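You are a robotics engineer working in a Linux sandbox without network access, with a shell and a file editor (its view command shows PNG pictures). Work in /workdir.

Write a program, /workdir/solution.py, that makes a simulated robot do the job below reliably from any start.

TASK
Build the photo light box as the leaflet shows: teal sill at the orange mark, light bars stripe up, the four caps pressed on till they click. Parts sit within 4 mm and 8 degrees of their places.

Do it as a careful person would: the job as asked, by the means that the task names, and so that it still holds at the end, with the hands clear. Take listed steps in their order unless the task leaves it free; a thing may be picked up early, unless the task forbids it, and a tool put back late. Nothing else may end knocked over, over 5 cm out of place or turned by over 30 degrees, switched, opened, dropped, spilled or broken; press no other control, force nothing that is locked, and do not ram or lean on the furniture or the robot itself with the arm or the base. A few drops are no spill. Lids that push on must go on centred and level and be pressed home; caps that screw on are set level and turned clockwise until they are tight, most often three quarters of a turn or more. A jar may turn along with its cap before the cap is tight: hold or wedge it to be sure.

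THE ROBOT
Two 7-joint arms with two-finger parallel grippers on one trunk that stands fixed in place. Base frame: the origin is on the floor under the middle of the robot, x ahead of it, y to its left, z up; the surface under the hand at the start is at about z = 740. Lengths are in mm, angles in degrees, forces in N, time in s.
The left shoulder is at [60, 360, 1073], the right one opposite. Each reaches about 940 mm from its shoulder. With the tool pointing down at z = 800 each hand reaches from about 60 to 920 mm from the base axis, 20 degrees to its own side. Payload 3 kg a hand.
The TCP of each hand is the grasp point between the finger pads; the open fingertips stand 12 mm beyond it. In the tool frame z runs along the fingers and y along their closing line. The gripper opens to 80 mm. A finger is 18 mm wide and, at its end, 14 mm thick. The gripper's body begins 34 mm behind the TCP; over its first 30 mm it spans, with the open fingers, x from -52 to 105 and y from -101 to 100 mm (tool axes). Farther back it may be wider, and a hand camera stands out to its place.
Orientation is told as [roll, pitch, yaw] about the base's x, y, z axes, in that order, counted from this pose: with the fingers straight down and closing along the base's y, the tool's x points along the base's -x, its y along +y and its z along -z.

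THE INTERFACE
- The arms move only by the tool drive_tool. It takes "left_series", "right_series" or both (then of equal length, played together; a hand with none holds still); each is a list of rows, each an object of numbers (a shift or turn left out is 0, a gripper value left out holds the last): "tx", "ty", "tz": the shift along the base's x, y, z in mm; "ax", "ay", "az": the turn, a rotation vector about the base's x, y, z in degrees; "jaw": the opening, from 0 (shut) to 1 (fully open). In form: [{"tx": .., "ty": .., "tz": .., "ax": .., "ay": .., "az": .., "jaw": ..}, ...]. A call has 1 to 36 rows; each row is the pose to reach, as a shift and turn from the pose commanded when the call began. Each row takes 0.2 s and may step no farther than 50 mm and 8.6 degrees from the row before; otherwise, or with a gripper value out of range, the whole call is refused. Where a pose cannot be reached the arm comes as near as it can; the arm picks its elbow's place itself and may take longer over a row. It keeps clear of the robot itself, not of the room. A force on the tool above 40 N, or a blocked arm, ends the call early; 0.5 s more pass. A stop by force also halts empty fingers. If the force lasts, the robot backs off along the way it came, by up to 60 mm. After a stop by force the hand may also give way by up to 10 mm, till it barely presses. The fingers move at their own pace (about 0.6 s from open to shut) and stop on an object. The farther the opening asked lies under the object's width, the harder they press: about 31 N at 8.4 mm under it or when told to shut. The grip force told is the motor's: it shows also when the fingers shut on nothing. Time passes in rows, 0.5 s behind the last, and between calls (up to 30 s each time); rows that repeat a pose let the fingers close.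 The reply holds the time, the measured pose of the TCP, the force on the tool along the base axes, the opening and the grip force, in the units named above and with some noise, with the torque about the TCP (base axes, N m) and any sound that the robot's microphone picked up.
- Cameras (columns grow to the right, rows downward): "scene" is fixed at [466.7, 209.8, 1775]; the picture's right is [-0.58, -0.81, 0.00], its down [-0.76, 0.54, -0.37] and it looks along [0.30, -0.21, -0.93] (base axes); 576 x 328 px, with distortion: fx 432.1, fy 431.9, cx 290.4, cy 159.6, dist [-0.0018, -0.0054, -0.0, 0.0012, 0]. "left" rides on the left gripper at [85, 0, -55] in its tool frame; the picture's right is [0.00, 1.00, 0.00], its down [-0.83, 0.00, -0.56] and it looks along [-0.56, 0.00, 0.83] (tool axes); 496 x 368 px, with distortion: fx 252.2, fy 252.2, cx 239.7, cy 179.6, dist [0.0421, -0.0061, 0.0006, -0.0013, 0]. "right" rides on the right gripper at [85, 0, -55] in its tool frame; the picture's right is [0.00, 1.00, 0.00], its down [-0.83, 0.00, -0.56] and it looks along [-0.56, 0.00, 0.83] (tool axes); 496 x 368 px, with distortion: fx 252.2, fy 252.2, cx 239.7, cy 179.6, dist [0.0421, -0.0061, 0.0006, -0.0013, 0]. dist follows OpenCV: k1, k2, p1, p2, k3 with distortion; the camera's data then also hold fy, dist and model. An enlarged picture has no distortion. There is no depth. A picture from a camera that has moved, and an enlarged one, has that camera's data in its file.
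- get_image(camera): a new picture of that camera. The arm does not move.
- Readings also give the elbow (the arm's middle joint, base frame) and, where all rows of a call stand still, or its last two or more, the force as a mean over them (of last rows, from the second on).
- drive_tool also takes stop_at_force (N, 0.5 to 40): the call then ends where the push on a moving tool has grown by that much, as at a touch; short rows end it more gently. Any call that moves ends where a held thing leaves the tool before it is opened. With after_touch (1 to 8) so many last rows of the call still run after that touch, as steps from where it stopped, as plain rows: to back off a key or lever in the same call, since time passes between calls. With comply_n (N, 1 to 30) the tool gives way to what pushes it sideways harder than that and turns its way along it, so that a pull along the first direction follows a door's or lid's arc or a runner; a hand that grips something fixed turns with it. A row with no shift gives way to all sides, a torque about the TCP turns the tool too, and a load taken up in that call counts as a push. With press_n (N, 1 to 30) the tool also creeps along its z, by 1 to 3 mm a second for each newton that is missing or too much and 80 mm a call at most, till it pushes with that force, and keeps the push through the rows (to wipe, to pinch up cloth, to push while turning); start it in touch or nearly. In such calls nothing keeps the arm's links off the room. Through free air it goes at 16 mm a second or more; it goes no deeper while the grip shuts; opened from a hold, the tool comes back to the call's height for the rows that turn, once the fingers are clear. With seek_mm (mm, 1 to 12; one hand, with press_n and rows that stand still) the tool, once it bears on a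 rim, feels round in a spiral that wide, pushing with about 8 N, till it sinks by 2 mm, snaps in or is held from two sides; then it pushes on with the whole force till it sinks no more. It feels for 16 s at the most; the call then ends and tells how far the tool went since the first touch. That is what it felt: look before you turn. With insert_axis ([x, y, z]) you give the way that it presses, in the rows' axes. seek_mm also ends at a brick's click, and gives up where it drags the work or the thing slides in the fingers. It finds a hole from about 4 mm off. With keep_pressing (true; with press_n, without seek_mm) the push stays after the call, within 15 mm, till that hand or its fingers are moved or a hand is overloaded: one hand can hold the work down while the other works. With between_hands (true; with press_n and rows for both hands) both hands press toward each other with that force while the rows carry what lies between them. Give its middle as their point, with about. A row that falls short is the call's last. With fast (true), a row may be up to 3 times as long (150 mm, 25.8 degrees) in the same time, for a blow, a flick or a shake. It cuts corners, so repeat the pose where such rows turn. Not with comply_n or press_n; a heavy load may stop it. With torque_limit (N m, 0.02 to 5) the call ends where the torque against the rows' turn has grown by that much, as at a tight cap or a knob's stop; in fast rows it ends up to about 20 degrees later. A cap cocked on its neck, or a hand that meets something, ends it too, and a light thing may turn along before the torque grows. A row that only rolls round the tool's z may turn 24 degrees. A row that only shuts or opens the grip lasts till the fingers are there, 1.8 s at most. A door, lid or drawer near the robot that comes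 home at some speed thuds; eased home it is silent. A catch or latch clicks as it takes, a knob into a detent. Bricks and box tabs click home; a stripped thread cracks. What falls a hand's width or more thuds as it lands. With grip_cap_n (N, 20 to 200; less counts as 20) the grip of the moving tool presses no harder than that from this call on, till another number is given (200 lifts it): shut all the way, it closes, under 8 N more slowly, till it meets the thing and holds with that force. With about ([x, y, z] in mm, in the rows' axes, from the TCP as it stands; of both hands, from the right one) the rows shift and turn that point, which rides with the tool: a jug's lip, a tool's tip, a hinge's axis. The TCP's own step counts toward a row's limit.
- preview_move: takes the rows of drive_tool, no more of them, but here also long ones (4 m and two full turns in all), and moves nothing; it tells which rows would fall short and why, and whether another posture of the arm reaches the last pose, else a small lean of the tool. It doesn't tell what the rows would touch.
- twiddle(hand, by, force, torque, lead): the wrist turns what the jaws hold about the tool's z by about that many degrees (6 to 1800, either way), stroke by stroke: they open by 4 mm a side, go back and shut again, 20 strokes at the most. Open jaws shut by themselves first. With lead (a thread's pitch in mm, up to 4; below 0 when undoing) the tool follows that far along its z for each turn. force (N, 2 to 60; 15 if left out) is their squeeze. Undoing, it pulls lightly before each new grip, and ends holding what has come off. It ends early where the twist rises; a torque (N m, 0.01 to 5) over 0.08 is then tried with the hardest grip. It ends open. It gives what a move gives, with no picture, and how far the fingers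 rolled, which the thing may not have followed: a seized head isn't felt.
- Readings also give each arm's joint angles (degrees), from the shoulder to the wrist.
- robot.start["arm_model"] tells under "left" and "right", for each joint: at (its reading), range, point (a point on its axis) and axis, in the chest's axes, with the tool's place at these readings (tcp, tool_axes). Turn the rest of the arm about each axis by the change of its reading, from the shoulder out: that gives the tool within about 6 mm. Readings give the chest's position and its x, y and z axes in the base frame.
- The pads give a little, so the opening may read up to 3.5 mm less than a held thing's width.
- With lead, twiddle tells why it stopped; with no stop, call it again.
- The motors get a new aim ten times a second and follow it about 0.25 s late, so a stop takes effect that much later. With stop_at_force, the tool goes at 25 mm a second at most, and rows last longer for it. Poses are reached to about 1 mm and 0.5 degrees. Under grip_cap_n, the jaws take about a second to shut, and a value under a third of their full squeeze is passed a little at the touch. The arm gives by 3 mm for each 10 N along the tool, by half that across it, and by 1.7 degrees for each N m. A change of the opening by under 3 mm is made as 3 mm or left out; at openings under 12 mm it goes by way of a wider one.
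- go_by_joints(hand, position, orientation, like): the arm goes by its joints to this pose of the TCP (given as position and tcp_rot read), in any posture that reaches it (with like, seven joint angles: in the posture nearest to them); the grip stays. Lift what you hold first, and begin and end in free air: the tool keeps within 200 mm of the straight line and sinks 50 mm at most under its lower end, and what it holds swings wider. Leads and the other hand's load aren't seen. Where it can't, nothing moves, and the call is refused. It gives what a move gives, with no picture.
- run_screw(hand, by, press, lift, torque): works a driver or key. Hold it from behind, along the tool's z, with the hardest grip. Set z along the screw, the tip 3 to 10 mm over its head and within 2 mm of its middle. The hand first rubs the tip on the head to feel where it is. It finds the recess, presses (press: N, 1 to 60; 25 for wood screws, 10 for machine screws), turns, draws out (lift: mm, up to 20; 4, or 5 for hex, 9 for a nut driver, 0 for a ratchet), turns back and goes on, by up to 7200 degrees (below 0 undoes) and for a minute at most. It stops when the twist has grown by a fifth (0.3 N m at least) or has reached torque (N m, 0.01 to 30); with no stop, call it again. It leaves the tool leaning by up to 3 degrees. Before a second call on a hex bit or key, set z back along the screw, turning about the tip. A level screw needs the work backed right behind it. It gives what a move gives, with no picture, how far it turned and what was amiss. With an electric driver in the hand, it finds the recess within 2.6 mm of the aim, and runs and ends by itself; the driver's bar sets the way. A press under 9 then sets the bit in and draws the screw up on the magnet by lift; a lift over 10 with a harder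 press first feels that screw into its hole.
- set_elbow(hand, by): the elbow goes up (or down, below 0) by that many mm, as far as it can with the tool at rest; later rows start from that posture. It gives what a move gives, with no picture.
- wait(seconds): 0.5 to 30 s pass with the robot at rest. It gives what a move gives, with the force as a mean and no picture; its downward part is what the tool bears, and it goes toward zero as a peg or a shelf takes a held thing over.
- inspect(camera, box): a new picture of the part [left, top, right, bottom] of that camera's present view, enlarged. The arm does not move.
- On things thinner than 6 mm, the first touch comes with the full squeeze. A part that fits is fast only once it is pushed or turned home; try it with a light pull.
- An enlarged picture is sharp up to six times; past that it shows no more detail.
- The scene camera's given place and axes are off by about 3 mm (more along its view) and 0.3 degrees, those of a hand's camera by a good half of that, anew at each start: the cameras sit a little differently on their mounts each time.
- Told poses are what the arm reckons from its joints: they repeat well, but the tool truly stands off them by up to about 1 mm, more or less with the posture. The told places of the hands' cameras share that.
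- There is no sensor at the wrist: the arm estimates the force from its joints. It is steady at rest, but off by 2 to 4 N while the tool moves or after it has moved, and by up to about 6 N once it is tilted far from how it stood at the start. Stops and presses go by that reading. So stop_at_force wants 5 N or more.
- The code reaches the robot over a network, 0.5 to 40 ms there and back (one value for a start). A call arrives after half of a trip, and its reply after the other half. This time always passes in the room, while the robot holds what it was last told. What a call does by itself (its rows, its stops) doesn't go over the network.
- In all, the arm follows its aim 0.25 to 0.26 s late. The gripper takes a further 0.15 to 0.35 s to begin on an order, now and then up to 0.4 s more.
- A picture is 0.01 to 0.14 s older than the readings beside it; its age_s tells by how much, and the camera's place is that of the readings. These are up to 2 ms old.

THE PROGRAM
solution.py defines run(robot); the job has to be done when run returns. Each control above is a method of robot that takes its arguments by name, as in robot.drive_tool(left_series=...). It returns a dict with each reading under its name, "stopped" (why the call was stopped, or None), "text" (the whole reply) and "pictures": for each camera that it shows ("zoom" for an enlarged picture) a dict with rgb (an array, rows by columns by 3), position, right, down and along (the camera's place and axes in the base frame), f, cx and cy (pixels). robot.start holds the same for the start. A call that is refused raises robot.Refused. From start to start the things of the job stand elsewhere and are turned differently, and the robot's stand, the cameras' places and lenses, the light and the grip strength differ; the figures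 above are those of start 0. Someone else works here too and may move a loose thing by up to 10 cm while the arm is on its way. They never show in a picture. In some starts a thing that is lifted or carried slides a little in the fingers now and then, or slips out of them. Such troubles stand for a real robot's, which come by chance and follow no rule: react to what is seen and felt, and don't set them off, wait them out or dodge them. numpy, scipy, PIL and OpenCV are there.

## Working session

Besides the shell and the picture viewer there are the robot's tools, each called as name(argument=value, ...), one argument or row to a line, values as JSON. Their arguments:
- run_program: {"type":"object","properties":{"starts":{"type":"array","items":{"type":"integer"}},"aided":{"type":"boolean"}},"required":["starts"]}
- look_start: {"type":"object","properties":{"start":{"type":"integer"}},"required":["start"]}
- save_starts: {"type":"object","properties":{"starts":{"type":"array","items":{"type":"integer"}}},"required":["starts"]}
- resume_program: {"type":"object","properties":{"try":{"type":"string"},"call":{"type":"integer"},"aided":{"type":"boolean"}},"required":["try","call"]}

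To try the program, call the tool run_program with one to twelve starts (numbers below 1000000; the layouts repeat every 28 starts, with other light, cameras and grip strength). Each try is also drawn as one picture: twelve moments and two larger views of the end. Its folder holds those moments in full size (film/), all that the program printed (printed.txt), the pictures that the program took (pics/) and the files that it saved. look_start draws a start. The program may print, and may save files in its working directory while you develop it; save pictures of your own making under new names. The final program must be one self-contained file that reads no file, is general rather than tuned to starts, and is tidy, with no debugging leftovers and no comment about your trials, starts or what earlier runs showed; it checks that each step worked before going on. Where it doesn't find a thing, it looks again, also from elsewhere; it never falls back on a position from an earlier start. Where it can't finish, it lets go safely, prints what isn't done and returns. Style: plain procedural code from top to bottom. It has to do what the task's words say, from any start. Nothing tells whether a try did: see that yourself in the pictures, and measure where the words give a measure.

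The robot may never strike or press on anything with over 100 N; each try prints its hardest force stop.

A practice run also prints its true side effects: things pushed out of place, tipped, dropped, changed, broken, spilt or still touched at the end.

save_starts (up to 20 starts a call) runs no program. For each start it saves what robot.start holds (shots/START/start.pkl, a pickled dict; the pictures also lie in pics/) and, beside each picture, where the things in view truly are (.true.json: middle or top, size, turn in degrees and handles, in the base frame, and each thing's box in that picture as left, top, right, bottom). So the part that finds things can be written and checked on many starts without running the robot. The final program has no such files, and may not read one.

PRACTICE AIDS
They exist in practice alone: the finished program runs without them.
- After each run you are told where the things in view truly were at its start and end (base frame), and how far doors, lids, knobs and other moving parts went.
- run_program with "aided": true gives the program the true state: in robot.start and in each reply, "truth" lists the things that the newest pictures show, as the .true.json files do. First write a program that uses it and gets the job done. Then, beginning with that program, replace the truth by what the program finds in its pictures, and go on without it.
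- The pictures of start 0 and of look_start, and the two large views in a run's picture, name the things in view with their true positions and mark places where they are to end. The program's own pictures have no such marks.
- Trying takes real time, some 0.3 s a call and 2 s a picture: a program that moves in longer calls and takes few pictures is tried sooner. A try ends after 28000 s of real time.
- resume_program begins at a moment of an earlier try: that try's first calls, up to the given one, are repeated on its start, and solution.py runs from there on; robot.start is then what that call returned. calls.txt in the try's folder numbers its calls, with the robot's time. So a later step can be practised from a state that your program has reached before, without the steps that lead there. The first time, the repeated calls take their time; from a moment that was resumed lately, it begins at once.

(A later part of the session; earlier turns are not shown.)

```bash
cd /workdir && cat src/f_plan.py
```

```text
# ---------------------------------------------------------------- choosing a hand and a grip

# How far above its place a part first meets something.
ENTRY = dict(base=0, plinth=12, post=SOCKET_DEPTH, backdrop=POST_TOP - DECK, diffuser=POST_TOP - DECK,
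             sill=POST_TOP - DECK, rail=27.5, bar=19.5, cap=9.5, roof=15)
DOUBTFUL = 200                          # the cost of a grip that is tried only where nothing else helps
TIPPED = ("plinth", "post", "cap")      # these can be tipped up between the fingers when they have fallen over


def open_width(name, skew=0):
    return KINDS[name].width + (16 if name in SLABS else 14 + abs(skew) / 2)


def hover_height(name):
    return ENTRY[name] + (46 if name in SLABS else 25)


def grip_of(way, skew=0):
    """The tool's pose in the frame of the part that it holds."""
    return way.pads @ pose(turn=(skew, 0, 0)) @ pose(turn=(0, way.lean, 0)) @ DOWN @ pose(-PAD * UP)


def dip_of(lean):
    """How much lower the fingertips' corners come when the tool leans about the pads."""
    return 9.5 * np.sin(np.radians(abs(lean))) - PAD_TIP * (1 - np.cos(np.radians(lean)))


def ways_to_hold(hand, name):
    """The ways to hold a part: where the pads sit, how the tool leans and what that costs in sureness."""
    tall = name in SLABS or name == "post"
    ways = []
    for lean in (0, -10, 10, -20, 20, -30, 30) + (-40, 40, -45, 45, -50, 50) * (name != "roof"):
        dip = dip_of(lean)
        for along in (0, -15, 15, -30, 30, -45, 45) if name in SLABS + BEAMS else (0,):
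            for higher in (0, 4) if name in SLABS else (0,) if tall else (0, 6 + dip, 9) if name in BEAMS else (dip,):
                for yaw in range(0, 180, 15) if name == "roof" else (0,):
                    cost = (lean / (20 if tall else 12)) ** 2 + (along / 30) ** 2 + higher / 4 * (name in SLABS + BEAMS)
                    pads = flat((along, 0, KINDS[name].grip_height + higher), yaw)
                    ways.append(SimpleNamespace(pads=pads, lean=lean, cost=cost))
    tools = np.array([grip_of(way) for way in ways])
    room = gaps(tools[:, None] @ np.array([s[0] for s in PALM]), np.array([s[1] for s in PALM]), KINDS[name].solids)
    for way, T in zip(ways, tools):
        view = foreseen(hand, T)
        way.cost += 3 * (not inside(view, project(view, KINDS[name].tips), 12).any())
    return [way for way, gap in zip(ways, room) if gap > 2]


def strain(hand, tools, heights):
    """What it costs the arm to stand at these heights above these tool poses."""
    cost = np.zeros(len(tools))
    for height in heights:
        span, twist, _, _ = posture(hand, raised(tools, height))
        here = (np.maximum(span - STRETCH_LIMIT + 30, 0) / 20) ** 2 + (np.maximum(np.abs(twist) - 135, 0) / 15) ** 2
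        here += 0.002 * np.abs(twist - 45 * SIDE[hand])
        cost = np.maximum(cost, np.where((span < STRETCH_LIMIT) & (np.abs(twist) < TWIST_LIMIT - 4), here, np.inf))
    return cost


def way_out(pads):
    """The direction, as near to upward as may be, in which open fingers leave a part from these pads."""
    return unit(UP - pads[..., 2:3, 1] * pads[..., :3, 1])


def crowding(hand, part, tools, heights, out=UP, width=None):
    """What it costs to come so near to other things with open fingers, or to catch another part in shutting them."""
    gap = np.min([clearance(hand, raised(raised(tools, h, out), 4), width or open_width(part.kind), leave_out=[part])
                  for h in heights], 0)
    pads = raised(tools, min(heights), out)[:, None] @ [pose((0, s * KINDS[part.kind].width / 2, PAD)) for s in SIGNS]
    caught = gaps(pads, np.tile((9, 1.5, 9), (2, 1)), part_solids([part])) < -0.5
    return np.where(gap > 3, (np.maximum(12 - gap, 0) / 4) ** 2 + 25 * caught, np.inf)


def whim(count):
    """Costs drawn by lot, so that a step that has failed is tried in other ways."""
    return np.random.default_rng(S.attempt).uniform(0, 4 * max(S.attempt - 1, 0), count)


def best_turns(hand, part, at, ways, heights, skews=(0,), falls=(0,)):
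    """For each way to hold the part at that pose: the least cost, and the turn, skew and fall that give it."""
    turns = KINDS[part.kind].turns
    options = [(spun(360 * k / turns), skew) for k in range(turns) for skew in skews]
    tools = np.array([at @ turn @ grip_of(way, skew) for way in ways for turn, skew in options])
    out = way_out(np.array([at @ turn @ way.pads for way in ways for turn, _ in options]))
    base = np.tile([skew ** 2 / max(1.5 * max(skews), 1) for _, skew in options], len(ways))
    base += strain(hand, tools, heights) + whim(len(tools)) + (tools[:, 2, 1] / 0.15) ** 2 * (turns == 24)
    costs = np.full((len(tools), len(falls)), np.inf)
    usable = np.isfinite(base) & (tools[:, 2, 2] < -0.5)
    for column, fall in enumerate(falls if usable.any() else ()):
        costs[usable, column] = base[usable] + fall / 3 + 3 * (fall > 0) + crowding(
            hand, part, tools[usable], {max(h, fall) for h in heights}, out[usable], open_width(part.kind, max(skews)))
    costs = costs.reshape(len(ways), -1)
    return costs.min(1), [options[i // len(falls)] + (falls[i % len(falls)],) for i in costs.argmin(1)]


def plan_for(hand, part, place, afresh=False):
    """The best way for that hand to bring the part to a place on the base: from where it is, or from a fresh grip."""
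    name = part.kind
    ways = ways_to_hold(hand, name)
    skews = (0, -4, 4, -8, 8, -12, 12, -16, 16) if name in SLABS else (0,)
    falls = (0, 5, 10, 15, 20, 25, 30, 40, 50) if name in SLABS else (0,)
    top = hover_height(name)
    pick_cost, picks = best_turns(hand, part, part.at, ways, (0, 30, 60), skews)
    place_cost, places = best_turns(hand, part, S.base.at @ place, ways, (0, top / 2, top), falls=falls)
    cost = np.array([way.cost for way in ways]) + (0 if afresh else pick_cost) + place_cost
    best = cost.argmin()
    return SimpleNamespace(action=fetch, cost=cost[best], hand=hand, part=part, way=ways[best], tries=0,
                           pick_turn=picks[best][0], skew=picks[best][1], place=place @ places[best][0],
                           fall=places[best][2])


def free_spot(hand, part, grips, pitches=(0,), room=14):
    """The best place on a tray for the part, pitched by one of these angles, that allows these grips; and its cost."""
    middle, half, _ = KINDS[part.kind].solids[0]
    half = half + (room - 14, 0, 0)
    lies = [pose(turn=(0, pitch, 0)) for pitch in pitches]
    lies = [raised(lie, np.abs(lie[2, :3]) @ half + S.base.at[2, 3] - TABLE) @ inv(middle) for lie in lies]
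    spots = []
    for name, tray in S.trays.items():
        low, high = np.array([TRAYS[name]["x"], TRAYS[name]["y"]]).T
        poses = np.array([flat((x, y, 0), yaw) for x in range(low[0], high[0], 22) for y in range(low[1], high[1], 22)
                          for yaw in range(0, 360, 45)])
        poses = (poses[:, None] @ lies).reshape(-1, 4, 4)
        centres, extent = (poses @ middle)[:, :2, 3], np.abs(poses[:, :2, :3]) @ half + 10
        poses = tray @ poses[((centres - extent > low) & (centres + extent < high)).all(1)]
        spots += list(poses[gaps((poses @ middle)[:, None], half[None], S.holders + part_solids([part])) > 14])
    spots = np.reshape(spots, (-1, 4, 4))
    cost = norm(spots[:, :3, 3] - part.at[:3, 3]) / 200 + 1 - (spots @ grips[0])[:, :3, 0] @ (part.at @ grips[0])[:3, 0]
    for grip in grips:
        cost += np.where((spots @ grip)[:, 2, 2] < -0.4, strain(hand, spots @ grip, (0, 60)), np.inf)
    spots, cost = spots[np.isfinite(cost)], cost[np.isfinite(cost)]
    if not len(spots):
        return part.origin, np.inf
    cost += sum(crowding(hand, part, spots @ grip, (0,)) for grip in grips)
    return spots[cost.argmin()], cost.min()


def fallen(part):
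    return tilt_of(part.at) > 50


def slanted(height, lean, back, cost=0, pitches=(0,), then=()):
    """A way to hold a part from any side; pitches: how it is put down; then: the grips that are to follow."""
    return SimpleNamespace(pads=pose(height * UP + put(pose(turn=(0, lean, 0)), back * UP)), lean=lean,
                           cost=cost + back / 3, pitches=pitches, then=list(then))


def ways_to_right(part):
    """The ways to tip a fallen part up by a quarter turn, or else to lay it down where that can be done."""
    post = part.kind == "post"
    height = KINDS["post"].grip_height if post else KINDS[part.kind].solids[0][0][2, 3]
    sides = [(s, back) for s in SIGNS for back in (3, 6, 9, 12)]
    if tilt_of(part.at) > 135:
        ways = [slanted(height, s * 135, back, 0, (-s * 108,)) for s, back in sides]
        return ways + [slanted(height, 180, 3, 30, (180,), [grip_of(slanted(height, -135, 9))])]
    tipping = slanted(height, -55 if post else -45, 9)
    return [slanted(height, s * lean, back, lean / 20, (0,) if post else (-s * 18,))
            for s, back in sides for lean in ((45, 55, 65) if post else (45,))] + [
        slanted(along, s * lean, back, 30 + abs(lean - 90) / 5, (-s * 90,), [spun(90 + s * 90) @ grip_of(tipping)])
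        for s, back in sides for lean in range(50, 131, 10) for along in (range(10, 126, 15) if post else (height,))]


def plan_to_shift(hand, part, skews=(0,)):
    """The best way for that hand to put the part down in the open, nearer to upright if it has fallen over."""
    ways = ways_to_right(part) if fallen(part) else [
        SimpleNamespace(**vars(way), pitches=(0,), then=[]) for way in ways_to_hold(hand, part.kind)]
    costs, picks = best_turns(hand, part, part.at, ways, (0, 30, 60), skews)
    costs += [way.cost for way in ways]
    best = SimpleNamespace(cost=np.inf)
    for index in np.argsort(costs):
        if costs[index] + 5 >= best.cost:
            break
        spot, cost = free_spot(hand, part, [grip_of(ways[index])] + ways[index].then, ways[index].pitches)
        if costs[index] + cost < best.cost:
            best = SimpleNamespace(action=fetch, cost=costs[index] + cost, hand=hand, part=part, way=ways[index],
                                   pick_turn=picks[index][0], skew=picks[index][1], place=None, spot=spot)
    return best


def sides_of(name):
    """Frames in the middle of a box-shaped part, turned in all 24 ways, with its half sizes along their axes."""
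    middle, half, _ = KINDS[name].solids[0]
    frames = [middle @ pose(turn=turn) for turn in Rotation.create_group("O").as_rotvec(degrees=True)]
    return [(frame, (half @ np.abs(frame[:3, :3])).round(1)) for frame in frames]


def ways_to_grab(part):
    """The ways to take a plate or a beam by any edge from above, with the fingers askew to it if need be."""
    ways = []
    for (frame, (length, width, height)), skew, lean in product(
            sides_of(part.kind), range(-65, 66, 5), (0, -20, 20, -40, 40)):
        askew, plate, lying = pose(turn=(skew, 0, 0)), width < 2, part.at @ frame
        axes, gain = lying @ askew @ pose(turn=(0, lean, 0)), (lying @ askew - lying)[2, 2]
        if width > 15 or axes[2, 2] < 0.55 or (gain < -0.05 if plate else abs(skew) > 30):
            continue
        upright = frame[2, 2] > 0.5 or (frame[2, 2] < -0.5 and part.kind != "bar")
        cost = (skew / (25 if plate else 12)) ** 2 + (lean / 20) ** 2 + 12 * (not upright)
        for along, depth in product(np.unique(np.linspace(-1, 1, 7) * max(length - 14, 0)),
                                    (3, 6) if height < 2 else (7, 12, 17)):
            edge, bite, slope = frame @ pose((along, 0, height)), depth + dip_of(lean), np.tan(np.radians(skew))
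            ways.append(SimpleNamespace(
                edge=edge, skew=skew, lean=lean, depth=depth, upright=upright, rise=2 * height * gain * plate,
                pads=edge @ askew @ pose((0, (0.8 - bite / 2) * slope, PAD_TIP - depth)),
                opening=2 * width + (bite + 2) * abs(slope) + 11,
                cost=cost + (along / 30) ** 2 + 60 / depth + DOUBTFUL * (depth < 12 and abs(skew) > 50)))
    return ways


def plan_to_grab(hand, part, place):
    """The best way for that hand to take a plate or a beam however it lies."""
    best, ways = SimpleNamespace(cost=np.inf), ways_to_grab(part)
    then = plan_for(hand, part, place, afresh=True) if part.kind in SLABS else SimpleNamespace(cost=0)
    tools = np.array([part.at @ grip_of(way) for way in ways])
    costs = strain(hand, tools, (0, 60)) + [way.cost + then.cost for way in ways] + whim(len(ways))
    costs[clearance(hand, raised(tools, 4), 10, leave_out=[part]) < -4] = np.inf
    for index in np.argsort(costs):
        way = ways[index]
        if costs[index] >= best.cost:
            break
        if gaps(*arm_boxes(hand, tools[[index]], PALM), moved(part.at, KINDS[part.kind].solids))[0] > 3:
            out = way_out(part.at @ way.pads)
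            cost = costs[index] + crowding(hand, part, tools[[index]], (0, 25), out, way.opening)[0]
            if cost < best.cost:
                best = SimpleNamespace(action=salvage, cost=cost, hand=hand, part=part, way=way, place=None,
                                       spot=part.at, then=then)
    return best


def plan_to_take(parts, place):
    """The plan to right a fallen part, else to bring one to the place, else to get one out of where it lies badly."""
    standing = [part for part in parts if not fallen(part)]
    for some, planner in (([part for part in parts if fallen(part) and part.kind in TIPPED], plan_to_shift),
                          (standing, lambda hand, part: plan_for(hand, part, place)),
                          ([part for part in standing if part.kind not in SLABS], plan_to_shift),
                          ([part for part in parts if part.kind == "post"],
                           lambda hand, part: plan_to_shift(hand, part, (-20, 20, -40, 40))),
                          ([part for part in parts if part.kind in SLABS + BEAMS],
                           lambda hand, part: plan_to_grab(hand, part, place))):
        plans = [planner(hand, part) for hand in S.hands for part in some]
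        if any(np.isfinite(plan.cost) for plan in plans):
            return min(plans, key=lambda plan: plan.cost)
    return None


def ways_to_touch(part):
    """The ways to rest both fingertips, or one of an open hand, on top of the part; the best first."""
    solid = KINDS[part.kind].solids[0]
    points, normals = skin(solid, 400)
    points = (0.7 * points + 0.3 * normals * dot(points, normals))[normals @ part.at[2, :3] > 0.8]
    points = put(part.at @ solid[0], points[::len(points) // 16 + 1])
    leans = [(0, 0, 0)] + [put(spun(way), (lean, 0, 0)) for lean in (18, 36, 52) for way in range(0, 360, 45)]
    turns = np.array([pose(turn=lean) @ spun(yaw) @ DOWN for lean in leans for yaw in range(0, 360, 20)])
    ways = []
    for hand, side in product(S.hands if len(points) else (), (0, -1, 1)):
        tips = (0, 47 * side, PAD + PAD_TIP) - np.clip(10 * turns[:, 2, :3], -1, 1) * (9.5, 7.5 if side else 14.5, 0)
        tools = np.repeat(turns[None], len(points), 0)
        tools[..., :3, 3] = points[:, None] - np.einsum("nij,nj->ni", turns[:, :3, :3], tips)
        cost = np.add.outer(2 * norm((points - points.mean(0)) / solid[1].max()), 10 * (1 + turns[:, 2, 2])).ravel()
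        tools = tools.reshape(-1, 4, 4)
        cost += strain(hand, tools, (0, 50)) + abs(side) + whim(len(tools))
        for height in (6, 25, 50):
            for some in np.array_split(np.flatnonzero(np.isfinite(cost)), 8):
                cost[some[clearance(hand, raised(tools[some], height), 80 * abs(side)) < 4]] = np.inf
        ways += [SimpleNamespace(cost=cost[k], hand=hand, tool=tools[k], opening=80 * abs(side))
                 for k in np.argsort(cost)[:100] if np.isfinite(cost[k])]
    return sorted(ways, key=lambda way: way.cost)


def settled(part, at):
    """How a part that is let go at that pose comes to lie on what is under it."""
    middle, half, _ = KINDS[part.kind].solids[0]
    place, solids = (at @ middle)[:3, 3], S.furniture[:-1] + part_solids([part])
    poses = np.array([pose(place, (*tilt, 0)) for tilt in product(range(-21, 22, 3), repeat=2)])
    poses = poses @ pose(-place) @ at @ middle
    for step in 16 * 0.5 ** np.arange(7):
        poses = raised(poses, np.where(gaps(poses[:, None], half[None], solids) > 0, -step, step)[:, None])
    return poses[poses[:, 2, 3].argmin()] @ inv(middle)


def sure(plan):
    return plan is not None and plan.cost < DOUBTFUL


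def plan_to_drag(part, place):
    """The plan to draw a part with a fingertip along a free way, to where a hand can take it."""
    start, ways = part.at, ways_to_touch(part)
    middle, half, is_round = KINDS[part.kind].solids[0]
    inward, lengthwise = unit(S.shoulder[nearest_hand(start[:3, 3])] - start[:3, 3]), start[:3, half.argmax()]
    lengthwise = unit(lengthwise * (1, 1, 0) + (1e-3, 0, 0))
    shifts = [put(spun(way), length * lengthwise) for length in (45, 80, 120) for way in np.arange(0, 360, 22.5)]
    for by in sorted(shifts, key=lambda by: norm(by) / 60 - 2 * unit(by) @ inward):
        path = np.array([pose(t * by) for t in np.linspace(0, 1, 9)])
        room = gaps((path @ raised(start, 3) @ middle)[:, None], half[None] * (1 - 0.2 * is_round * (1 - UP)),
                    S.furniture[:-1] + part_solids([part]))
        along = put(inv(S.bench), (path[-1] @ start @ middle)[:3, 3])[0]
        if room.min() < min(room[0], 2) - 1.5 or not S.front < along < S.back + 60:
            continue
        way = next((way for way in ways if in_reach(way.hand, path @ way.tool).all() and clearance(
            way.hand, raised(path @ way.tool, 2), way.opening, leave_out=[part]).min() > 3), None)
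        part.at = settled(part, pose(0.85 * by) @ start) if part.kind in SLABS else pose(0.75 * by) @ start
        helps = way and sure(plan_to_take([part], place))
        part.at = start
        if helps:
            return SimpleNamespace(action=drag, part=part, by=by, **vars(way))
    return None


def choose(parts, place):
    plan = plan_to_take(parts, place)
    for part in parts:
        plan = plan if sure(plan) else plan_to_drag(part, place) or plan
    if not plan:
        raise Stuck(f"no hand can get at the {parts[0].kind}")
    return plan
```

```bash
cd /workdir && cat src/g_build.py
```

```text
# ---------------------------------------------------------------- measuring a part from close by

def landmarks(part):
    """A few points on the part that a picture of it should show."""
    if part.kind == "post" and part.place is not None:
        return put(part.at, corners([block(9, 9, (SHOULDER - 15, SHOULDER)), block(4, 4, (POST_LENGTH,) * 2)]))
    return put(part.at, corners(KINDS[part.kind].solids))


def look(hand, part, margin=8):
    return picture(hand, [part], landmarks(part), margin)


def measure(part, views, spread, search):
    """The part's pose from pictures of it, and the share of its edges that agree."""
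    pivot = pose((0 if part.kind in SLABS else KINDS[part.kind].grip_height) * UP)
    return fit(views, KINDS[part.kind].outline, part.at, spread, search, pivot)


def near_tip(part):
    """The tip of the held part that is nearest to the hand's camera."""
    return max(KINDS[part.kind].tips, key=lambda tip: put(part.in_hand, tip)[0])


def upper_corner(part):
    return near_tip(part) + 2 * KINDS[part.kind].solids[0][1][2] * UP


def swung(hand, angle):
    """Where the held part is if it has swung by that angle between the pads."""
    return tool(hand) @ pose(PAD * UP, (0, angle, 0)) @ pose(-PAD * UP) @ S.held.in_hand


def measure_in_hand(hand, swings=(0,)):
    """Finds how the held part sits between the pads: as before, or slid down and swung by about these angles."""
    part, kind, post = S.held, KINDS[S.held.kind], S.held.kind == "post"
    guesses = [raised(swung(hand, swing), -slide) for slide in ((1, 6, 12) if post else (2, 8)) for swing in swings]
    views = [picture(hand, [part], np.vstack([corners(moved(T, kind.solids)) for T in guesses]), 9)]
    if part.kind in SLABS:
        views.append(picture(hand, [part], put(guesses[0], [near_tip(part), upper_corner(part)]), 8))
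    elif post:
        views.append(picture(hand, [part], np.array(guesses)[:, :3, 3], 22))
    elif part.kind == "roof":
        views.append(picture(hand, [part], corners(moved(guesses[0], kind.solids[1:])), 9))
    views = [dict(view, faint=post) for view in views]
    T, pivot = views[0]["tool"], inv(part.in_hand) @ pose(PAD * UP)
    pivot = pose(pivot[:3, 3], (0, 0, yaw_of(pivot)))
    spin = 1.5 if part.kind == "roof" else 0.3
    snug = (0.9, 0.3, 0.6, 0.4, 0.4, spin) if part.kind in SLABS else (0.3, 0.3, 0.3, 0.4, 0.4, spin)
    wide = (1, 0.4, 6, 0.4, 0.4 if part.kind in SLABS else 5, spin)
    at, support = fit(views, kind.outline, T @ part.in_hand, snug, snug, pivot)
    slid, better = max((fit(views, kind.outline, guess, wide, wide, pivot) for guess in guesses), key=lambda f: f[1])
    if max(support, better) < 0.45 and len(swings) < 4:
        measure_in_hand(hand, range(-40, 41, 10))
    elif max(support, better) > 0.3:
        part.in_hand = inv(T) @ (slid if better > support + (0.04 if post else 0.1) else at)


def follow_slide(hand, slides=(0,)):
    """Finds by which of these amounts the held plate has slid down, and tells whether it still hangs level.

    Its foot is hard to see over the box, so this goes by its upper corner or, where that does not show, its upper edge.
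    """
    part, corner = S.held, upper_corner(S.held)
    poses = [raised(tool(hand) @ part.in_hand, -slide) for slide in slides]
    view = picture(hand, [part], np.array([put(T, corner) for T in poses]), 7)
    end = fixed([line(corner - (0, 1.2, 0), corner + (0, 1.2, 0), 20)])
    seen = np.minimum([fit([view], end, T, (0.4, 0.3, 0.4, 0, 0, 0))[1] for T in poses], 0.6)
    if seen.max() > 0.45:
        part.in_hand = inv(tool(hand)) @ poses[seen.argmax()]
        return True
    top = fixed([rectangle(69.45, 1.5, corner[2], (100, 20), 0.4)])
    view = picture(hand, [part], put(poses[0], [corner * (0.72, 1, 1)]), 11)
    at, support = fit([view], top, poses[0], (0.2, 0.3, 0.2, 0, 10, 0), (0, 0.5, 0, 0, 20, 0),
                      pose(put(inv(part.in_hand), PAD * UP)))
    return support > 0.4 and abs(turn_of(inv(poses[0]) @ at)[1]) < 6


def squared_up(in_hand, name):
    """How a part that stands so between the open pads will sit once they have shut on it."""
    pads, across = pose(PAD * UP), in_hand[1, :3]
    is_round = KINDS[name].turns == 24 or name == "roof"
    flat_side = unit(across * ((1, 1, 0) if is_round else np.abs(across) == np.abs(across).max()))
    turn = np.degrees(np.cross(in_hand[:3, :3] @ flat_side, (0, 1, 0)))
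    in_hand = pads @ pose(turn=turn) @ inv(pads) @ in_hand
    return pose((0, -(in_hand @ KINDS[name].solids[0][0])[1, 3], 0)) @ in_hand


# ---------------------------------------------------------------- taking a part and letting go of it

def close_in(hand, goal, out=UP):
    """Brings the open fingers round what they are to take; tells whether they got there."""
    go_to(hand, raised(goal, 45, out), 20)
    follow(hand, [raised(goal, 20, out)], 20)
    align(hand, raised(goal, 20, out), [PAD * UP], 0.6)
    stopped = shift(hand, goal[:3, 3] - tool(hand)[:3, 3], 4, stop_at_force=10)
    return not stopped or norm((goal - tool(hand))[:3, 3]) < 2.5


def reach_for(hand, part, reach, out, width):
    """Looks at the part from close by, twice, and brings the fingers round it."""
    if S.busy == hand and twisted(hand):
        park(hand)
    set_opening(hand, width)
    stand = raised(part.at @ reach, 60, out)
    travel(hand, viewpoint(hand, stand, landmarks(part), [part], part.at if part.kind in SLABS else None))
    first = look(hand, part, 10)
    at, support = measure(part, [first], part.spread, part.spread)
    if support < 0.45:
        raise missing(part)
    part.at = at
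    if not close_in(hand, at @ reach, out):
        raise missing(part)
    second, spread = look(hand, part), np.r_[1.5, 1.5, 1.5, part.spread[3:] / 6]
    if measure(part, [second], spread, spread)[1] < 0.3:
        raise missing(part)
    part.at = part.origin = measure(part, [first, second], spread, spread)[0]


def take(hand, part):
    """Shuts the fingers on the part between them and lifts it a little."""
    set_opening(hand, 0)
    part.in_hand = squared_up(inv(tool(hand)) @ part.at, part.kind)
    S.held = part
    gripped = holding(hand) and opening(hand) <= thickness(part, part.in_hand) + 6
    if not gripped or shift(hand, 30 * UP, 4, stop_at_force=25):
        let_go(hand)
        raise missing(part)


def fetch(plan):
    hand, part = plan.hand, plan.part
    part.at = part.at @ plan.pick_turn
    out = way_out(part.at @ plan.way.pads)
    reach_for(hand, part, grip_of(plan.way, plan.skew), out, open_width(part.kind, plan.skew))
    take(hand, part)
    measure_in_hand(hand)
    if part.kind in PANELS and tilt_of(part.at) < 10:
        lean_inward(hand)


def lean_inward(hand):
    """Leans the held panel's top toward the robot, so that it cannot topple off the far side of its tray."""
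    at = tool(hand) @ S.held.in_hand
    lean = pose(turn=(8 * np.sign(at[:3, 1] @ at[:3, 3]), 0, 0))
    follow(hand, [at @ lean @ inv(S.held.in_hand)], 8)


def let_go(hand):
    part, S.held = S.held, None
    part.at = tool(hand) @ part.in_hand
    set_opening(hand, max(open_width(part.kind), opening(hand) + 8))


def lower(hand, depth, force):
    """Goes straight down by that much, slowly at both ends; tells whether something stopped it."""
    start = tool(hand)
    slow = np.arange(1, min(depth, 9), 1.0)
    end = np.arange(depth, max(depth - 7, slow.max(initial=0)), -1.0)[::-1]
    depths = np.r_[slow, np.arange(slow.max(initial=0) + 4, end.min(initial=depth), 4.0), end]
    return drive(hand, [raised(start, -d) for d in depths], stop_at_force=force)


def set_down(hand, at):
    """Sets the held part down at that pose, away from the box, and lets go of it."""
    part = S.held
    travel(hand, raised(at, 35) @ inv(part.in_hand))
    lower(hand, 38, 6)
    let_go(hand)
    part.origin, part.lost = at, True
    shift(hand, 70 * UP, 10)


def drag(plan):
    """Draws a part along under a fingertip."""
    hand, part = plan.hand, plan.part
    set_opening(hand, plan.opening)
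    travel(hand, raised(plan.tool, 50))
    follow(hand, [raised(plan.tool, 12)], 15)
    part.lost = True
    if lower(hand, 22, 6):
        low = raised(tool(hand), -5)
        drive(hand, [low] * 2 + between(low, pose(plan.by) @ low, 6))
        part.at = part.origin = pose(plan.by) @ part.at
    shift(hand, 60 * UP, 10)


def grip_afresh(plan):
    """Stands the held plate on a tray, lets it settle between the fingers and takes it as planned."""
    hand, part, reach = plan.hand, plan.part, grip_of(plan.way)
    spot, cost = free_spot(hand, part, [reach, inv(part.in_hand)], room=30)
    if not np.isfinite(cost):
        return
    travel(hand, raised(spot, 45) @ inv(part.in_hand))
    lower(hand, 50, 6)
    part.at, S.held = spot, None
    for _ in range(3):
        spot = part.at
        set_opening(hand, 11)
        follow(hand, [spot @ reach], 8)
        align(hand, spot @ reach, [PAD * UP], 1)
        set_opening(hand, 0)
        at, support = measure(part, [look(hand, part, 25)], (12, 1, 1, 0.5, 0.2, 0.5), (25, 1.5, 1, 0, 0, 0))
        part.at = spot @ pose(((inv(spot) @ at)[0, 3] * (support > 0.45), 0, 0))
        if norm((part.at - spot)[:3, 3]) < 3:
            break
    take(hand, part)
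    measure_in_hand(hand)


# ---------------------------------------------------------------- getting a fallen plate or beam back

def meeting(giver, held, taken):
    """Where to hold a part for the other hand, so that both tools lean alike toward each other; and what it costs."""
    at, a, b = np.eye(4), held[:3, 2], taken[:3, 2]
    at[:3, :3] = Rotation.align_vectors([unit(np.array([0.3, 0, -1])), (0, -SIDE[giver], 0)],
                                        [unit(a + b), unit(a - b)])[0].as_matrix()
    middle = np.r_[np.clip(S.base.at[0, 3], 450, 660), np.clip(S.held.origin[1, 3], -120, 120), TABLE + 310]
    at[:3, 3] = middle - put(at, (held + taken)[:3, 3] / 2)
    hand = PALM + finger_solids(50)
    gap = gaps(*arm_boxes(giver, (at @ held)[None], hand), moved(at @ taken, hand))[0]
    cost = strain(giver, (at @ held)[None], (0,))[0] + strain(other_hand(giver), (at @ taken)[None], (0,))[0]
    return at, cost - a @ b + (30 - gap) / 5 if gap > 8 else np.inf


def withdraw(hand):
    set_opening(hand, 45)
    shift(hand, -70 * tool(hand)[:3, 2], 12)
    park(hand)


def hand_over(grips):
    """Passes the held part to the other hand, which takes it with the best of these grips."""
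    giver, taker, part, held = S.busy, other_hand(S.busy), S.held, inv(S.held.in_hand)
    grip = min(grips, key=lambda grip: meeting(giver, held, grip)[1])
    at, cost = meeting(giver, held, grip)
    if not np.isfinite(cost):
        raise Trouble(f"the hands cannot turn the {part.kind} over")
    travel(giver, at @ held)
    part.at, width = tool(giver) @ part.in_hand, thickness(part, inv(grip)) + 24
    set_opening(taker, width)
    go_to(taker, max((part.at @ grip @ pose((0, 45 * s, -80)) for s in SIGNS), key=lambda T: T[2, 3] - T[0, 3]))
    rest()
    views, spread = [look(taker, part, 40)], (8, 1, 8, 1 if part.kind in SLABS else 8, 6, 1)
    fits = [fit(views, KINDS[part.kind].outline, swung(giver, swing), spread, spread, held @ pose(PAD * UP))
            for swing in range(-40, 41, 10)]
    at, support = max(fits, key=lambda f: f[1] - norm(turn_of(inv(part.at) @ f[0])) / 200)
    if support > 0.45:
        part.at, part.in_hand = at, inv(tool(giver)) @ at
    if norm(turn_of(part.in_hand @ held)) > 12:
        raise Trouble(f"the {part.kind} has swung in the fingers")
    follow(taker, [part.at @ grip @ pose(-45 * UP)], 20)
    if not drive(taker, between(tool(taker), part.at @ grip, 5, True), stop_at_force=14):
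        set_opening(taker, 0)
    if opening(taker) > width - 12 or not holding(taker, inv(grip)):
        raise Trouble(f"the {taker} hand did not get hold of the {part.kind}")
    part.in_hand, S.busy = squared_up(inv(tool(taker)) @ part.at, part.kind), taker
    withdraw(giver)


def same_poses(name):
    """The turns of a plate or a beam that leave it as it was."""
    middle = KINDS[name].solids[0][0]
    turns = [(0, 0, 0), (0, 0, 180)] + [(180, 0, 0), (0, 180, 0)] * (name != "bar")
    return [middle @ pose(turn=turn) @ inv(middle) for turn in turns]


def turn_upright(hand):
    """Has the other hand hold the part by an end or a corner and roll it, and takes it back by its upper side."""
    part, half = S.held, KINDS[S.held.kind].solids[0][1]
    ends = [grip_of(SimpleNamespace(pads=frame @ pose((s * (length - 16), 0, height - 10 - 6 * abs(s))), lean=45 * s))
            for frame, (length, width, height) in sides_of(part.kind) if width == half.min() and height == half.max()
            for s in (SIGNS if length > 20 else (0,))]
    uppers = [turn @ pose(KINDS[part.kind].grip_height * UP) @ DOWN @ pose(-PAD * UP) for turn in same_poses(part.kind)]
    if S.busy == hand:
        hand_over([min(ends, key=lambda end: meeting(hand, inv(part.in_hand), end)[1] + min(
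            meeting(other_hand(hand), end, grip)[1] for grip in uppers))])
    hand_over(uppers)


def salvage(plan):
    """Takes a plate or a beam as it lies."""
    hand, part, way = plan.hand, plan.part, plan.way
    reach_for(hand, part, grip_of(way), way_out(part.at @ way.pads), way.opening)
    if way.rise > 2:
        set_opening(hand, 0)
        shift(hand, way.rise * UP, 2, stop_at_force=25)
        pads = way.edge @ pose((PAD_TIP - way.depth - 2) * UP)
        part.at = tool(hand) @ inv(grip_of(SimpleNamespace(pads=pads, lean=way.lean)))
    take(hand, part)


def stand_up(plan):
    """Gets a salvaged part upright between the fingers; a plate is then taken afresh, a beam is to be put down."""
    hand, part = plan.hand, plan.part
    if not plan.way.upright:
        turn_upright(hand)
    plan.way.upright = True
    part.in_hand = max((part.in_hand @ turn for turn in same_poses(part.kind)), key=lambda T: np.trace(T @ DOWN))
    part.at = tool(hand) @ part.in_hand
    if part.kind in SLABS:
        grip_afresh(plan.then)
        S.plan = plan.then
    else:
        plan.spot = free_spot(hand, part, [inv(part.in_hand)])[0]


# ---------------------------------------------------------------- the base

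def working_spot():
    """Where between the trays the hands reach the base well."""
    room = part_solids([S.base]) + [solid for name, tray in S.trays.items()
                                    for solid in moved(tray, [block(TRAYS[name]["x"], TRAYS[name]["y"], (-8, 20))])]
    shifts = put(S.bench, [(x, y, 0) for x in range(-200, 151, 5) for y in range(-100, 101, 5)]) - S.bench[:3, 3]
    cost = 0.02 * norm(shifts) ** 2
    for name, weight in (("rail", 2), ("bar", 1)):
        away = S.base.at[:3, 3] + shifts - S.shoulder[nearest_hand(tray_middle(name))]
        cost += weight * np.maximum(norm(away[:, :2]) - 690, 0) ** 2
    for by in shifts[np.argsort(cost)]:
        at, way = pose(by) @ S.base.at, np.array([[pose(t * by + 16 * UP) @ S.base.at] for t in (0.3, 0.6, 1)])
        along = put(inv(S.bench) @ at, corners([block(95, 95, 0)]))[:, 0]
        if not by.any() or (gaps(way, np.array([[95.0, 95, 16]]), room).min() > 12
                            and along.min() > S.front - 20 and along.max() < S.back + 15):
            return at
    return S.base.at


def measure_base(hand, turn=3):
    """Measures the base anew; gives its pose as this hand sees it from where it stands."""
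    at, support = measure(S.base, [look(hand, S.base)], (2, 2, 1.5, 0.3, 0.3, 0.5), (6, 6, 2, 0, 0, turn))
    if support < 0.4:
        raise missing(S.base)
    S.base.at = flat(at[:3, 3], yaw_of(at))
    return at


def draw_base_near():
    """Slides the bare base by its peg to where both hands can work on it."""
    way = (working_spot() - S.base.at)[:3, 3]
    if norm(way) < 15:
        return
    hand = nearest_hand(S.base.at[:3, 3])
    ways = ways_to_hold(hand, "base")
    facing = spun(heading(hand, S.base.at[:3, 3]) - yaw_of(S.base.at))
    tools = np.array([facing @ grip_of(way) for way in ways])
    cost = strain(hand, S.base.at @ tools, (0, 60)) + crowding(hand, S.base, S.base.at @ tools, (0,))
    if not np.isfinite(cost.min()):
        return
    reach = tools[(cost + [way.cost for way in ways]).argmin()]
    set_opening(hand, 26)
    travel(hand, raised(S.base.at @ reach, 90))
    measure_base(hand)
    if not close_in(hand, S.base.at @ reach):
        raise missing(S.base)
    set_opening(hand, 0)
    if opening(hand) < 5:
        raise missing(S.base)
    shift(hand, 3 * UP, 2)
    start = tool(hand)[:3, 3]
    for _ in range(4):
        if not shift(hand, start + way - tool(hand)[:3, 3], 2.5, stop_at_force=16):
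            break
    S.base.at = pose((tool(hand)[:3, 3] - start) * (1, 1, 0)) @ S.base.at
    set_opening(hand, 26)
    shift(hand, 120 * UP, 25)
    rest()
    measure_base(hand, turn=10)


# ---------------------------------------------------------------- putting a part in its place

NUDGES = [(0, 0, 0), (0, 0, 0), (0.8, 0.6, 0), (-0.8, -0.6, 0), (0.8, -0.6, 0), (-0.8, 0.6, 0)]


def measure_placed(hand, parts, near):
    """Measures parts of the box anew, from two sides."""
    points, views = np.vstack([landmarks(part) for part in parts]), []
    for shun in (False, True):
        travel(hand, viewpoint(hand, near, points, parts, shun=tool(hand) if shun else None))
        rest()
        views.append([look(hand, part) for part in parts])
    for part, both in zip(parts, zip(*views)):
        at, support = measure(part, both, (2, 2, 1.5, 0.5, 0.5, 1), (4, 4, 2, 0, 0, 1.5 * (part.kind in BEAMS)))
        if support < 0.3:
            raise missing(S.base)
        part.at = at


def measure_opening(hand):
    """Looks at the rails and bars between which the roof is to go."""
    over = drawn_in(hand, flat(S.base.at[:3, 3], heading(hand, S.base.at[:3, 3])) @ pose((-30, 0, 290)) @ DOWN)
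    travel(hand, over)
    set_opening(hand, 80)
    measure_placed(hand, placed(*BEAMS), over)


def find_place(hand, name, place, hover):
    """Looks at what the part is to meet and gives its place in the room."""
    if name == "roof":
        beams = placed(*BEAMS)
        errors = [inv(S.base.at @ beam.place) @ beam.at for beam in beams]
        off = sum(error[1, 3] * beam.at[:3, 1] for error, beam in zip(errors, beams)) / 2
        return pose(off * (1, 1, 0)) @ S.base.at @ spun(np.mean([yaw_of(e) for e in errors])) @ place
    if name in ("plinth", "post"):
        rim = put(S.base.at @ pose(place[:3, 3] * (1, 1, 0)), SOCKET_EDGES[:, :3] - (PITCH, PITCH, 0))
        rim = rim if name == "post" else put(S.base.at, all_round(SOCKET_EDGES)[::4, :3])
        travel(hand, viewpoint(hand, hover, rim, [S.base]))
        rest()
        base = measure_base(hand)
        if name == "plinth":
            return S.base.at @ place
        guess = base @ pose((place[0, 3] - PITCH, place[1, 3] - PITCH, 0))
        at, support = fit([picture(hand, [S.base], rim, 12)], fixed([SOCKET_EDGES]), guess, (1.5, 1.5, 0, 0, 0, 0),
                          (2, 2, 0, 0, 0, 0))
        mouth = put(at if support > 0.6 else guess, (PITCH, PITCH, DECK))
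        return flat(mouth - SOCKET_DEPTH * UP, yaw_of(base @ place))
    posts = [min(placed("post"), key=lambda post: norm(post.place[:2, 3] - tip[:2]))
             for tip in put(place, KINDS[name].tips)]
    measure_placed(hand, posts, hover)
    seen = np.array([put(post.at, SHOULDER * UP) for post in posts])
    meant = np.array([put(S.base.at @ post.place, SHOULDER * UP) for post in posts])
    a, b = meant - meant.mean(0), seen - seen.mean(0)
    turn = np.degrees(np.arctan2(np.cross(a, b)[:, 2].sum(), dot(a[:, :2], b[:, :2]).sum()))
    return flat(seen.mean(0), turn) @ pose(-meant.mean(0)) @ S.base.at @ place


def heights_over(hand, target):
    """How high the held part's tips still are over their places."""
    return put(inv(target) @ tool(hand) @ S.held.in_hand, KINDS[S.held.kind].tips)[:, 2]


def press_cap(hand, target):
    """Pushes on till the cap is heard to snap, or bears a firm push at its full depth."""
    before = S.now[hand + "_force"][2]
    for _ in range(14):
        if any("snap" in sound or "click" in sound for sound in S.heard):
            return True
        if S.now[hand + "_force"][2] - min(before, 0) > 28 or drive(hand, [raised(tool(hand), -1.5)] * 2):
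            break
    return heights_over(hand, target).mean() < 0.3


def insert(plan, target):
    """Lowers the held part from over its place into it; tells whether it went all the way."""
    hand, part, name = plan.hand, plan.part, plan.part.kind
    if name in SLABS and not follow_slide(hand, np.arange(0, 18, 1.5)) and plan.tries < 3:
        return False
    tips = put(part.in_hand, KINDS[name].tips)
    if name in SLABS:
        align(hand, raised(target, ENTRY[name] + 32) @ inv(part.in_hand), tips, 0.5)
        if lower(hand, 28, 7):
            return False
    align(hand, raised(target, ENTRY[name] + 4) @ inv(part.in_hand), tips, 0.3)
    if name in SLABS:
        lower(hand, 19, 8)
        if plan.tries < 4 and not follow_slide(hand):
            return False
    S.heard = []
    for force in (8, 13):
        lower(hand, heights_over(hand, target).mean() + (0 if plan.fall else 3) - plan.fall, force)
        if not plan.fall + 2.5 < heights_over(hand, target).mean() < ENTRY[name] - (1 if name == "cap" else 3):
            break
    if name == "cap":
        if heights_over(hand, target).mean() > 4.5:
            act("drive_tool", **{hand + "_series": [{}] * 2}, press_n=12, seek_mm=3, insert_axis=[0, 0, -1])
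        return heights_over(hand, target).mean() < 4.5 and press_cap(hand, target)
    may_fall = 15 if name in SLABS else dict(post=18, roof=2.5).get(name, 4)
    return heights_over(hand, target).mean() < plan.fall + may_fall


def in_place(hand, part):
    """Whether a part that was let go is seen where it belongs, from here or from farther off."""
    for again in (False, True):
        if again:
            travel(hand, viewpoint(hand, raised(tool(hand), 30), landmarks(part), [part],
                                   part.at if part.kind in SLABS else None))
        rest()
        at, support = measure(part, [look(hand, part)], (2, 2, 2, 1, 1, 1), (2, 2, 4, 1, 1, 1))
        off = norm(put(at, KINDS[part.kind].tips) - put(part.at, KINDS[part.kind].tips)).max()
        if support > (0.42 if part.kind in SLABS else 0.55) and off < 4 + 3 * again:
            return True
    return False


def seat(plan):
    hand, part, name = plan.hand, plan.part, plan.part.kind
    nudge, before = NUDGES[plan.tries % len(NUDGES)], part.in_hand
    plan.tries += 1
    target = find_place(hand, name, plan.place, raised(S.base.at @ plan.place, hover_height(name)) @ inv(before))
    aim = target @ pose(nudge)
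    aside = (-0.3, 0.3)[plan.tries % 2] * (S.base.at - aim)[:3, 3] * (1, 1, 0) * (name == "post")
    travel(hand, drawn_in(hand, pose(aside) @ raised(aim, hover_height(name)) @ inv(before)))
    if name not in SLABS:
        measure_in_hand(hand, (0, -8, 8) if plan.tries > 1 else (0,))
    if norm(turn_of(inv(before) @ part.in_hand)) > 12:
        raise Trouble(f"the {name} has swung in the fingers")
    if not insert(plan, aim):
        shift(hand, (hover_height(name) - heights_over(hand, target).mean()) * UP, 8)
        if name in SLABS:
            grip_afresh(plan)
        raise Trouble(f"the {name} did not go in")
    let_go(hand)
    part.at, part.place = target, plan.place
    shift(hand, 70 * UP, 15)
    if not in_place(hand, part):
        part.place = None
        raise missing(part)
```

```bash
cd /workdir && cat dev/x7.py dev/sum.sh dev/force.py dev/x9.py dev/x13.py; cat dev/hooks.py | head -120; dev/build.sh dev/hooks.py dev/x7.py
```

```text
DEV.save=2
#!/bin/bash
for d in /workdir/runs/$1_*; do echo "== $(basename $d)"; grep -E "PRINT|MISS|FOUND|FORCED|SHIFT|DRAG|GRAB|SALVAGED|HANDOVER|handed|took|Traceback|Error|passed its limit" $d/log.txt | sed -e 's/PRINT //' -e 's/Trying again: //' -e 's/array//g' | grep -v "slipped out" | cut -c1-150 | uniq -c | sed 's/^ *1 //'; done
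DEV.arm=None; DEV.rng=None; DEV.times={}; DEV.odds={}; DEV.seed=0; DEV.rows=(2,16)
_act2=act
def act(name,**a):
    key=S.busy and S.busy+'_series'
    if DEV.arm is not None and name=='drive_tool' and S.held and list(a)==[key] and len(a[key])>3 and 'tx' in a[key][0]:
        rows=a[key]; k=DEV.arm
        if k>=len(rows): DEV.arm-=len(rows); return _act2(name,**a)
        DEV.arm=None; rows=rows[:k+2]
        for r in rows[max(k-3,0):]: r['jaw']=min(1,(KINDS[S.held.kind].width+6)/80)
        _act2(name,**{key:rows}); log('FORCED DROP',S.held.kind,k,DEV.calls)
        return _act2(name,**{key:[dict(jaw=0)]*2})
    return _act2(name,**a)
_seat2=seat
def seat(plan):
    if DEV.rng is None: DEV.rng=np.random.default_rng(int(abs(S.base.at[0,3]*1000))%100000+DEV.seed)
    p=plan.part
    if getattr(p,'dropped',0)<DEV.times.get(p.kind,1) and DEV.rng.random()<DEV.odds.get(p.kind,0):
        p.dropped=getattr(p,'dropped',0)+1; DEV.arm=int(DEV.rng.integers(*DEV.rows))
    try: _seat2(plan)
    finally: DEV.arm=None
DEV.save=1; DEV.odds=dict(plinth=0.6,backdrop=0.5,diffuser=0.4,sill=0.6,rail=0.4,bar=0.4,cap=0.3,roof=0.6); DEV.last='roof'; DEV.rows=(2,20)
STEPS[:]=STEPS[:[n for n,_ in STEPS].index(DEV.last)+1]
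def persist(step,*arguments):
    for S.attempt in range(6):
        try:
            if S.attempt: back_off()
            if S.base and S.base.lost: find_base_again()
            return step(*arguments)
        except Stuck:
            log('PRINT stuck',DEV.calls)
            if arguments[0] in LATEST and not getattr(DEV,'late_'+arguments[0],0): setattr(DEV,'late_'+arguments[0],1); raise
            last=Trouble('stuck'); break
        except Trouble as trouble:
            log('PRINT again',DEV.calls,trouble); last=trouble
    log('PRINT GAVE UP',arguments[:1],DEV.calls); checkpoint('gave up')
    if arguments and arguments[0] in SLABS+('cap','plinth'):
        S.attempt=0; back_off(); retire(); return
    raise last
DEV.odds=dict(backdrop=1,diffuser=0.7); DEV.rows=(3,8); STEPS[:]=[s for s in STEPS if s[0] in ('post','backdrop','diffuser')]

# ======== dev hooks
import pickle, time, sys, os, traceback
np.set_printoptions(precision=2, suppress=True, linewidth=200)
DEV=SimpleNamespace(n=0, calls=0, save=1, truth=[])
_fit=fit
NAME=dict(base='light box base',plinth='show plinth',post='grooved post',backdrop='backdrop panel',diffuser='diffuser panel',sill='front sill',rail='side rail',bar='light bar',cap='corner cap',roof='diffuser roof')
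CZ=dict(base=22,plinth=11,post=79.5,backdrop=52.5,diffuser=52.5,sill=14,rail=4,bar=5,cap=7,roof=13)
_print=print
def log(*a,**k):
    with open('log.txt','a') as f: _print(*a,file=f,**k)
def print(*a,**k):
    log('PRINT',*a); _print(DEV.calls,*[str(x)[:130] for x in a],**k)
def slim(v): return dict({k:x for k,x in v.items() if isinstance(k,str)},image=v['image'].astype(np.uint8))
def state(): return dict({k:v for k,v in vars(S).items() if k not in('robot','now','lens')},plan=None)
def draw_fit(views,outline,T):
    ims=[]
    for v in views:
        im=np.clip(v['image'],0,255).astype(np.uint8).copy()
        p=edge_points(v,outline,T)
        if len(p['pixels']):
            o,cl=nearest_edges(p,0.4); ok=cl*np.exp(-0.5*(o/(1.8*max(0.5,0.12*p['scale'])))**2)>0.4
            for u,k in zip(p['pixels'],ok): cv2.circle(im,(int(round(u[0]*16)),int(round(u[1]*16))),14,(0,255,0) if k else (255,0,255),-1,cv2.LINE_AA,4)
        ims.append(im)
    return np.hstack([i[:min(len(j) for j in ims)] for i in ims])[...,::-1]
def fit(views, outline, guess, spread, search=None, pivot=np.eye(4)):
    T,s=_fit(views,outline,guess,spread,search,pivot)
    fr=sys._getframe(1); fr=fr.f_back if fr.f_code.co_name.startswith('<') else fr
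    who=fr.f_code.co_name
    if who=='best_fit' or (who=='follow_slide' and s<0.3 and len(fr.f_locals['slides'])>1): return T,s
    DEV.n+=1; c=inv(guess@pivot)@T@pivot
    log(f'  fit{DEV.n} {who} sup {s:.2f} at {T[:3,3]} d {c[:3,3]} {turn_of(c)}')
    if DEV.save:
        cv2.imwrite(f'fit{DEV.n:03d}.jpg',draw_fit(views,outline,T))
        pickle.dump(dict(views=[slim(v) for v in views],guess=guess,spread=spread,search=search,who=who,T=T,held=S.held,piv=pivot,kind=[k for k in KINDS if KINDS[k].outline is outline]),open(f'fit{DEV.n:03d}.pkl','wb')) if DEV.save==2 else None
    return T,s
_act=act
def act(name, **a):
    DEV.calls+=1; r=_act(name,**a)
    if 'left_position' in r and name not in('inspect','get_image'):
        open('joints.txt','a').write(f"{DEV.calls} {name} "+' '.join(f"{r[h+'_position']} {r[h+'_tcp_rot']} {r[h+'_joint angles']} {r[h+'_force']} {r[h+'_grip_width']}" for h in HANDS if h==S.busy)+'\n')
    if r.get('stopped'): log('  STOP',DEV.calls,r['stopped'].split('; the commanded')[0])
    if 'truth' in r and name in('inspect','get_image'):
        tr=r['truth']; tr=tr['things'] if isinstance(tr,dict) else tr; DEV.truth+=tr
        open('truth.txt','a').write(f"{DEV.calls} fit{DEV.n+1} t{r.get('time')} held {S.held.kind if S.held else None}: "+'; '.join(f"{t['name']} {t['centre']} {t['yaw']} {t['tilt']}" for t in tr)+'\n')
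    DEV.text=r['text']
    for l in r['text'].split('\n') if name!='preview_move' else ():
        if any(w in l for w in('sound','click','thud','short','heard')): log('  TEXT',DEV.calls,l)
    return r
def checkpoint(tag):
    d=state(); d['lens']={h:dict(slim(v),image=np.zeros(v['image'].shape,np.uint8)) for h,v in S.lens.items()}
    pickle.dump(d,open(f'state_{DEV.calls}.pkl','wb')); log('== checkpoint',tag,'call',DEV.calls,'t',S.now['time'])
def restore(robot,path):
    vars(S).update(pickle.load(open(path,'rb'))); S.robot=robot; S.now=robot.start
    DEV.calls=int(path.split('_')[-1][:-4])
    if 'left_position' not in S.now: rest()
_fetch=fetch
def fetch(plan):
    log('PLAN' if plan.place is not None else 'SHIFT',plan.part.kind,plan.hand,round(plan.cost,1),plan.way.lean,plan.way.pads[:3,3],plan.skew,getattr(plan,'fall',0)); _fetch(plan)
_lower=lower
def lower(hand,depth,force):
    r=_lower(hand,depth,force)
    if getattr(DEV,'aim',None) is not None and S.held: log('   lowered',put(inv(DEV.aim)@tool(hand)@S.held.in_hand,KINDS[S.held.kind].tips).ravel(),S.now[hand+'_force'])
    return r
_insert=insert
def insert(plan,aim):
    DEV.aim=aim
    try:
        ok=_insert(plan,aim)
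        if not ok: picture(plan.hand,[],put(tool(plan.hand)@plan.part.in_hand,KINDS[plan.part.kind].tips),25); log('   MISS',DEV.calls)
        return ok
    finally: DEV.aim=None
_install=install
def install(name,place):
    _install(name,place); checkpoint(name)
_looks_at=looks_at
def looks_at(*a):
    r=_looks_at(*a); DEV.looks.append((a,[[slim(v) for v in vs] for vs in r])); return r
_find_again=find_again
def find_again(part):
    DEV.looks=[]; DEV.truth=[]; before=pickle.dumps((state(),part)); c=DEV.calls; t=time.time(); checkpoint('lost '+part.kind)
    try: _find_again(part); m=put(part.at,CZ[part.kind]*UP); tr=min([u for u in DEV.truth if u['name']==NAME[part.kind]],key=lambda u:norm(u['centre']-m),default=None); log('FOUND',part.kind,m,'tilt',round(tilt_of(part.at)),f'{time.time()-t:.0f}s',tr and ('err',m-tr['centre'],tr['tilt'])); checkpoint('found '+part.kind)
    finally: pickle.dump(dict(before=before,looks=DEV.looks,truth=DEV.truth,found=None if part.lost else part.at),open(f'lost_{c}_{part.kind}.pkl','wb'))
job=_run=run
def run(robot):
    try: job(robot)
    except Exception as e:
        log(traceback.format_exc()); _print('CRASH',repr(e))
        act('get_image',camera='scene')
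        for h in HANDS: act('get_image',camera=h)
_salvage=salvage
def salvage(plan):
    w=plan.way; T=plan.part.at@grip_of(w)
    log('GRAB',plan.part.kind,plan.hand,f'cost {plan.cost:.0f} skew {w.skew} lean {w.lean} depth {w.depth} rise {w.rise:.0f} upright {w.upright} open {w.opening:.0f} tooltilt {180-tilt_of(T):.0f} edge',(plan.part.at@w.edge)[:3,3],'call',DEV.calls); _salvage(plan)
_stand_up=stand_up
def stand_up(plan):
    _stand_up(plan); log('SALVAGED',DEV.calls)
_hand_over=hand_over
def hand_over(grip):
    log('HANDOVER',S.busy,DEV.calls); _hand_over(grip); log('  handed',opening(S.busy))
_choose=choose
def choose(parts,place):
    t=time.time()
    try: return _choose(parts,place)
    finally:
        if time.time()-t>5: log(f'  choose took {time.time()-t:.0f}s')

_drag=drag
def drag(plan):
    log('DRAG',plan.part.kind,plan.hand,'by',plan.by,'open',plan.opening,'tooltilt',round(180-tilt_of(plan.tool)),'call',DEV.calls); _drag(plan)
_shortfall=shortfall
def shortfall(hand,stops,laps):
    DEV.text=''; r=_shortfall(hand,stops,laps)
    if r or len(stops)==4: log('  PREVIEW',DEV.calls,hand,len(stops),'laps',laps,'tilts',round(180-tilt_of(tool(hand))),round(180-tilt_of(stops[-1])),DEV.text[:170])
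    return r
built
```

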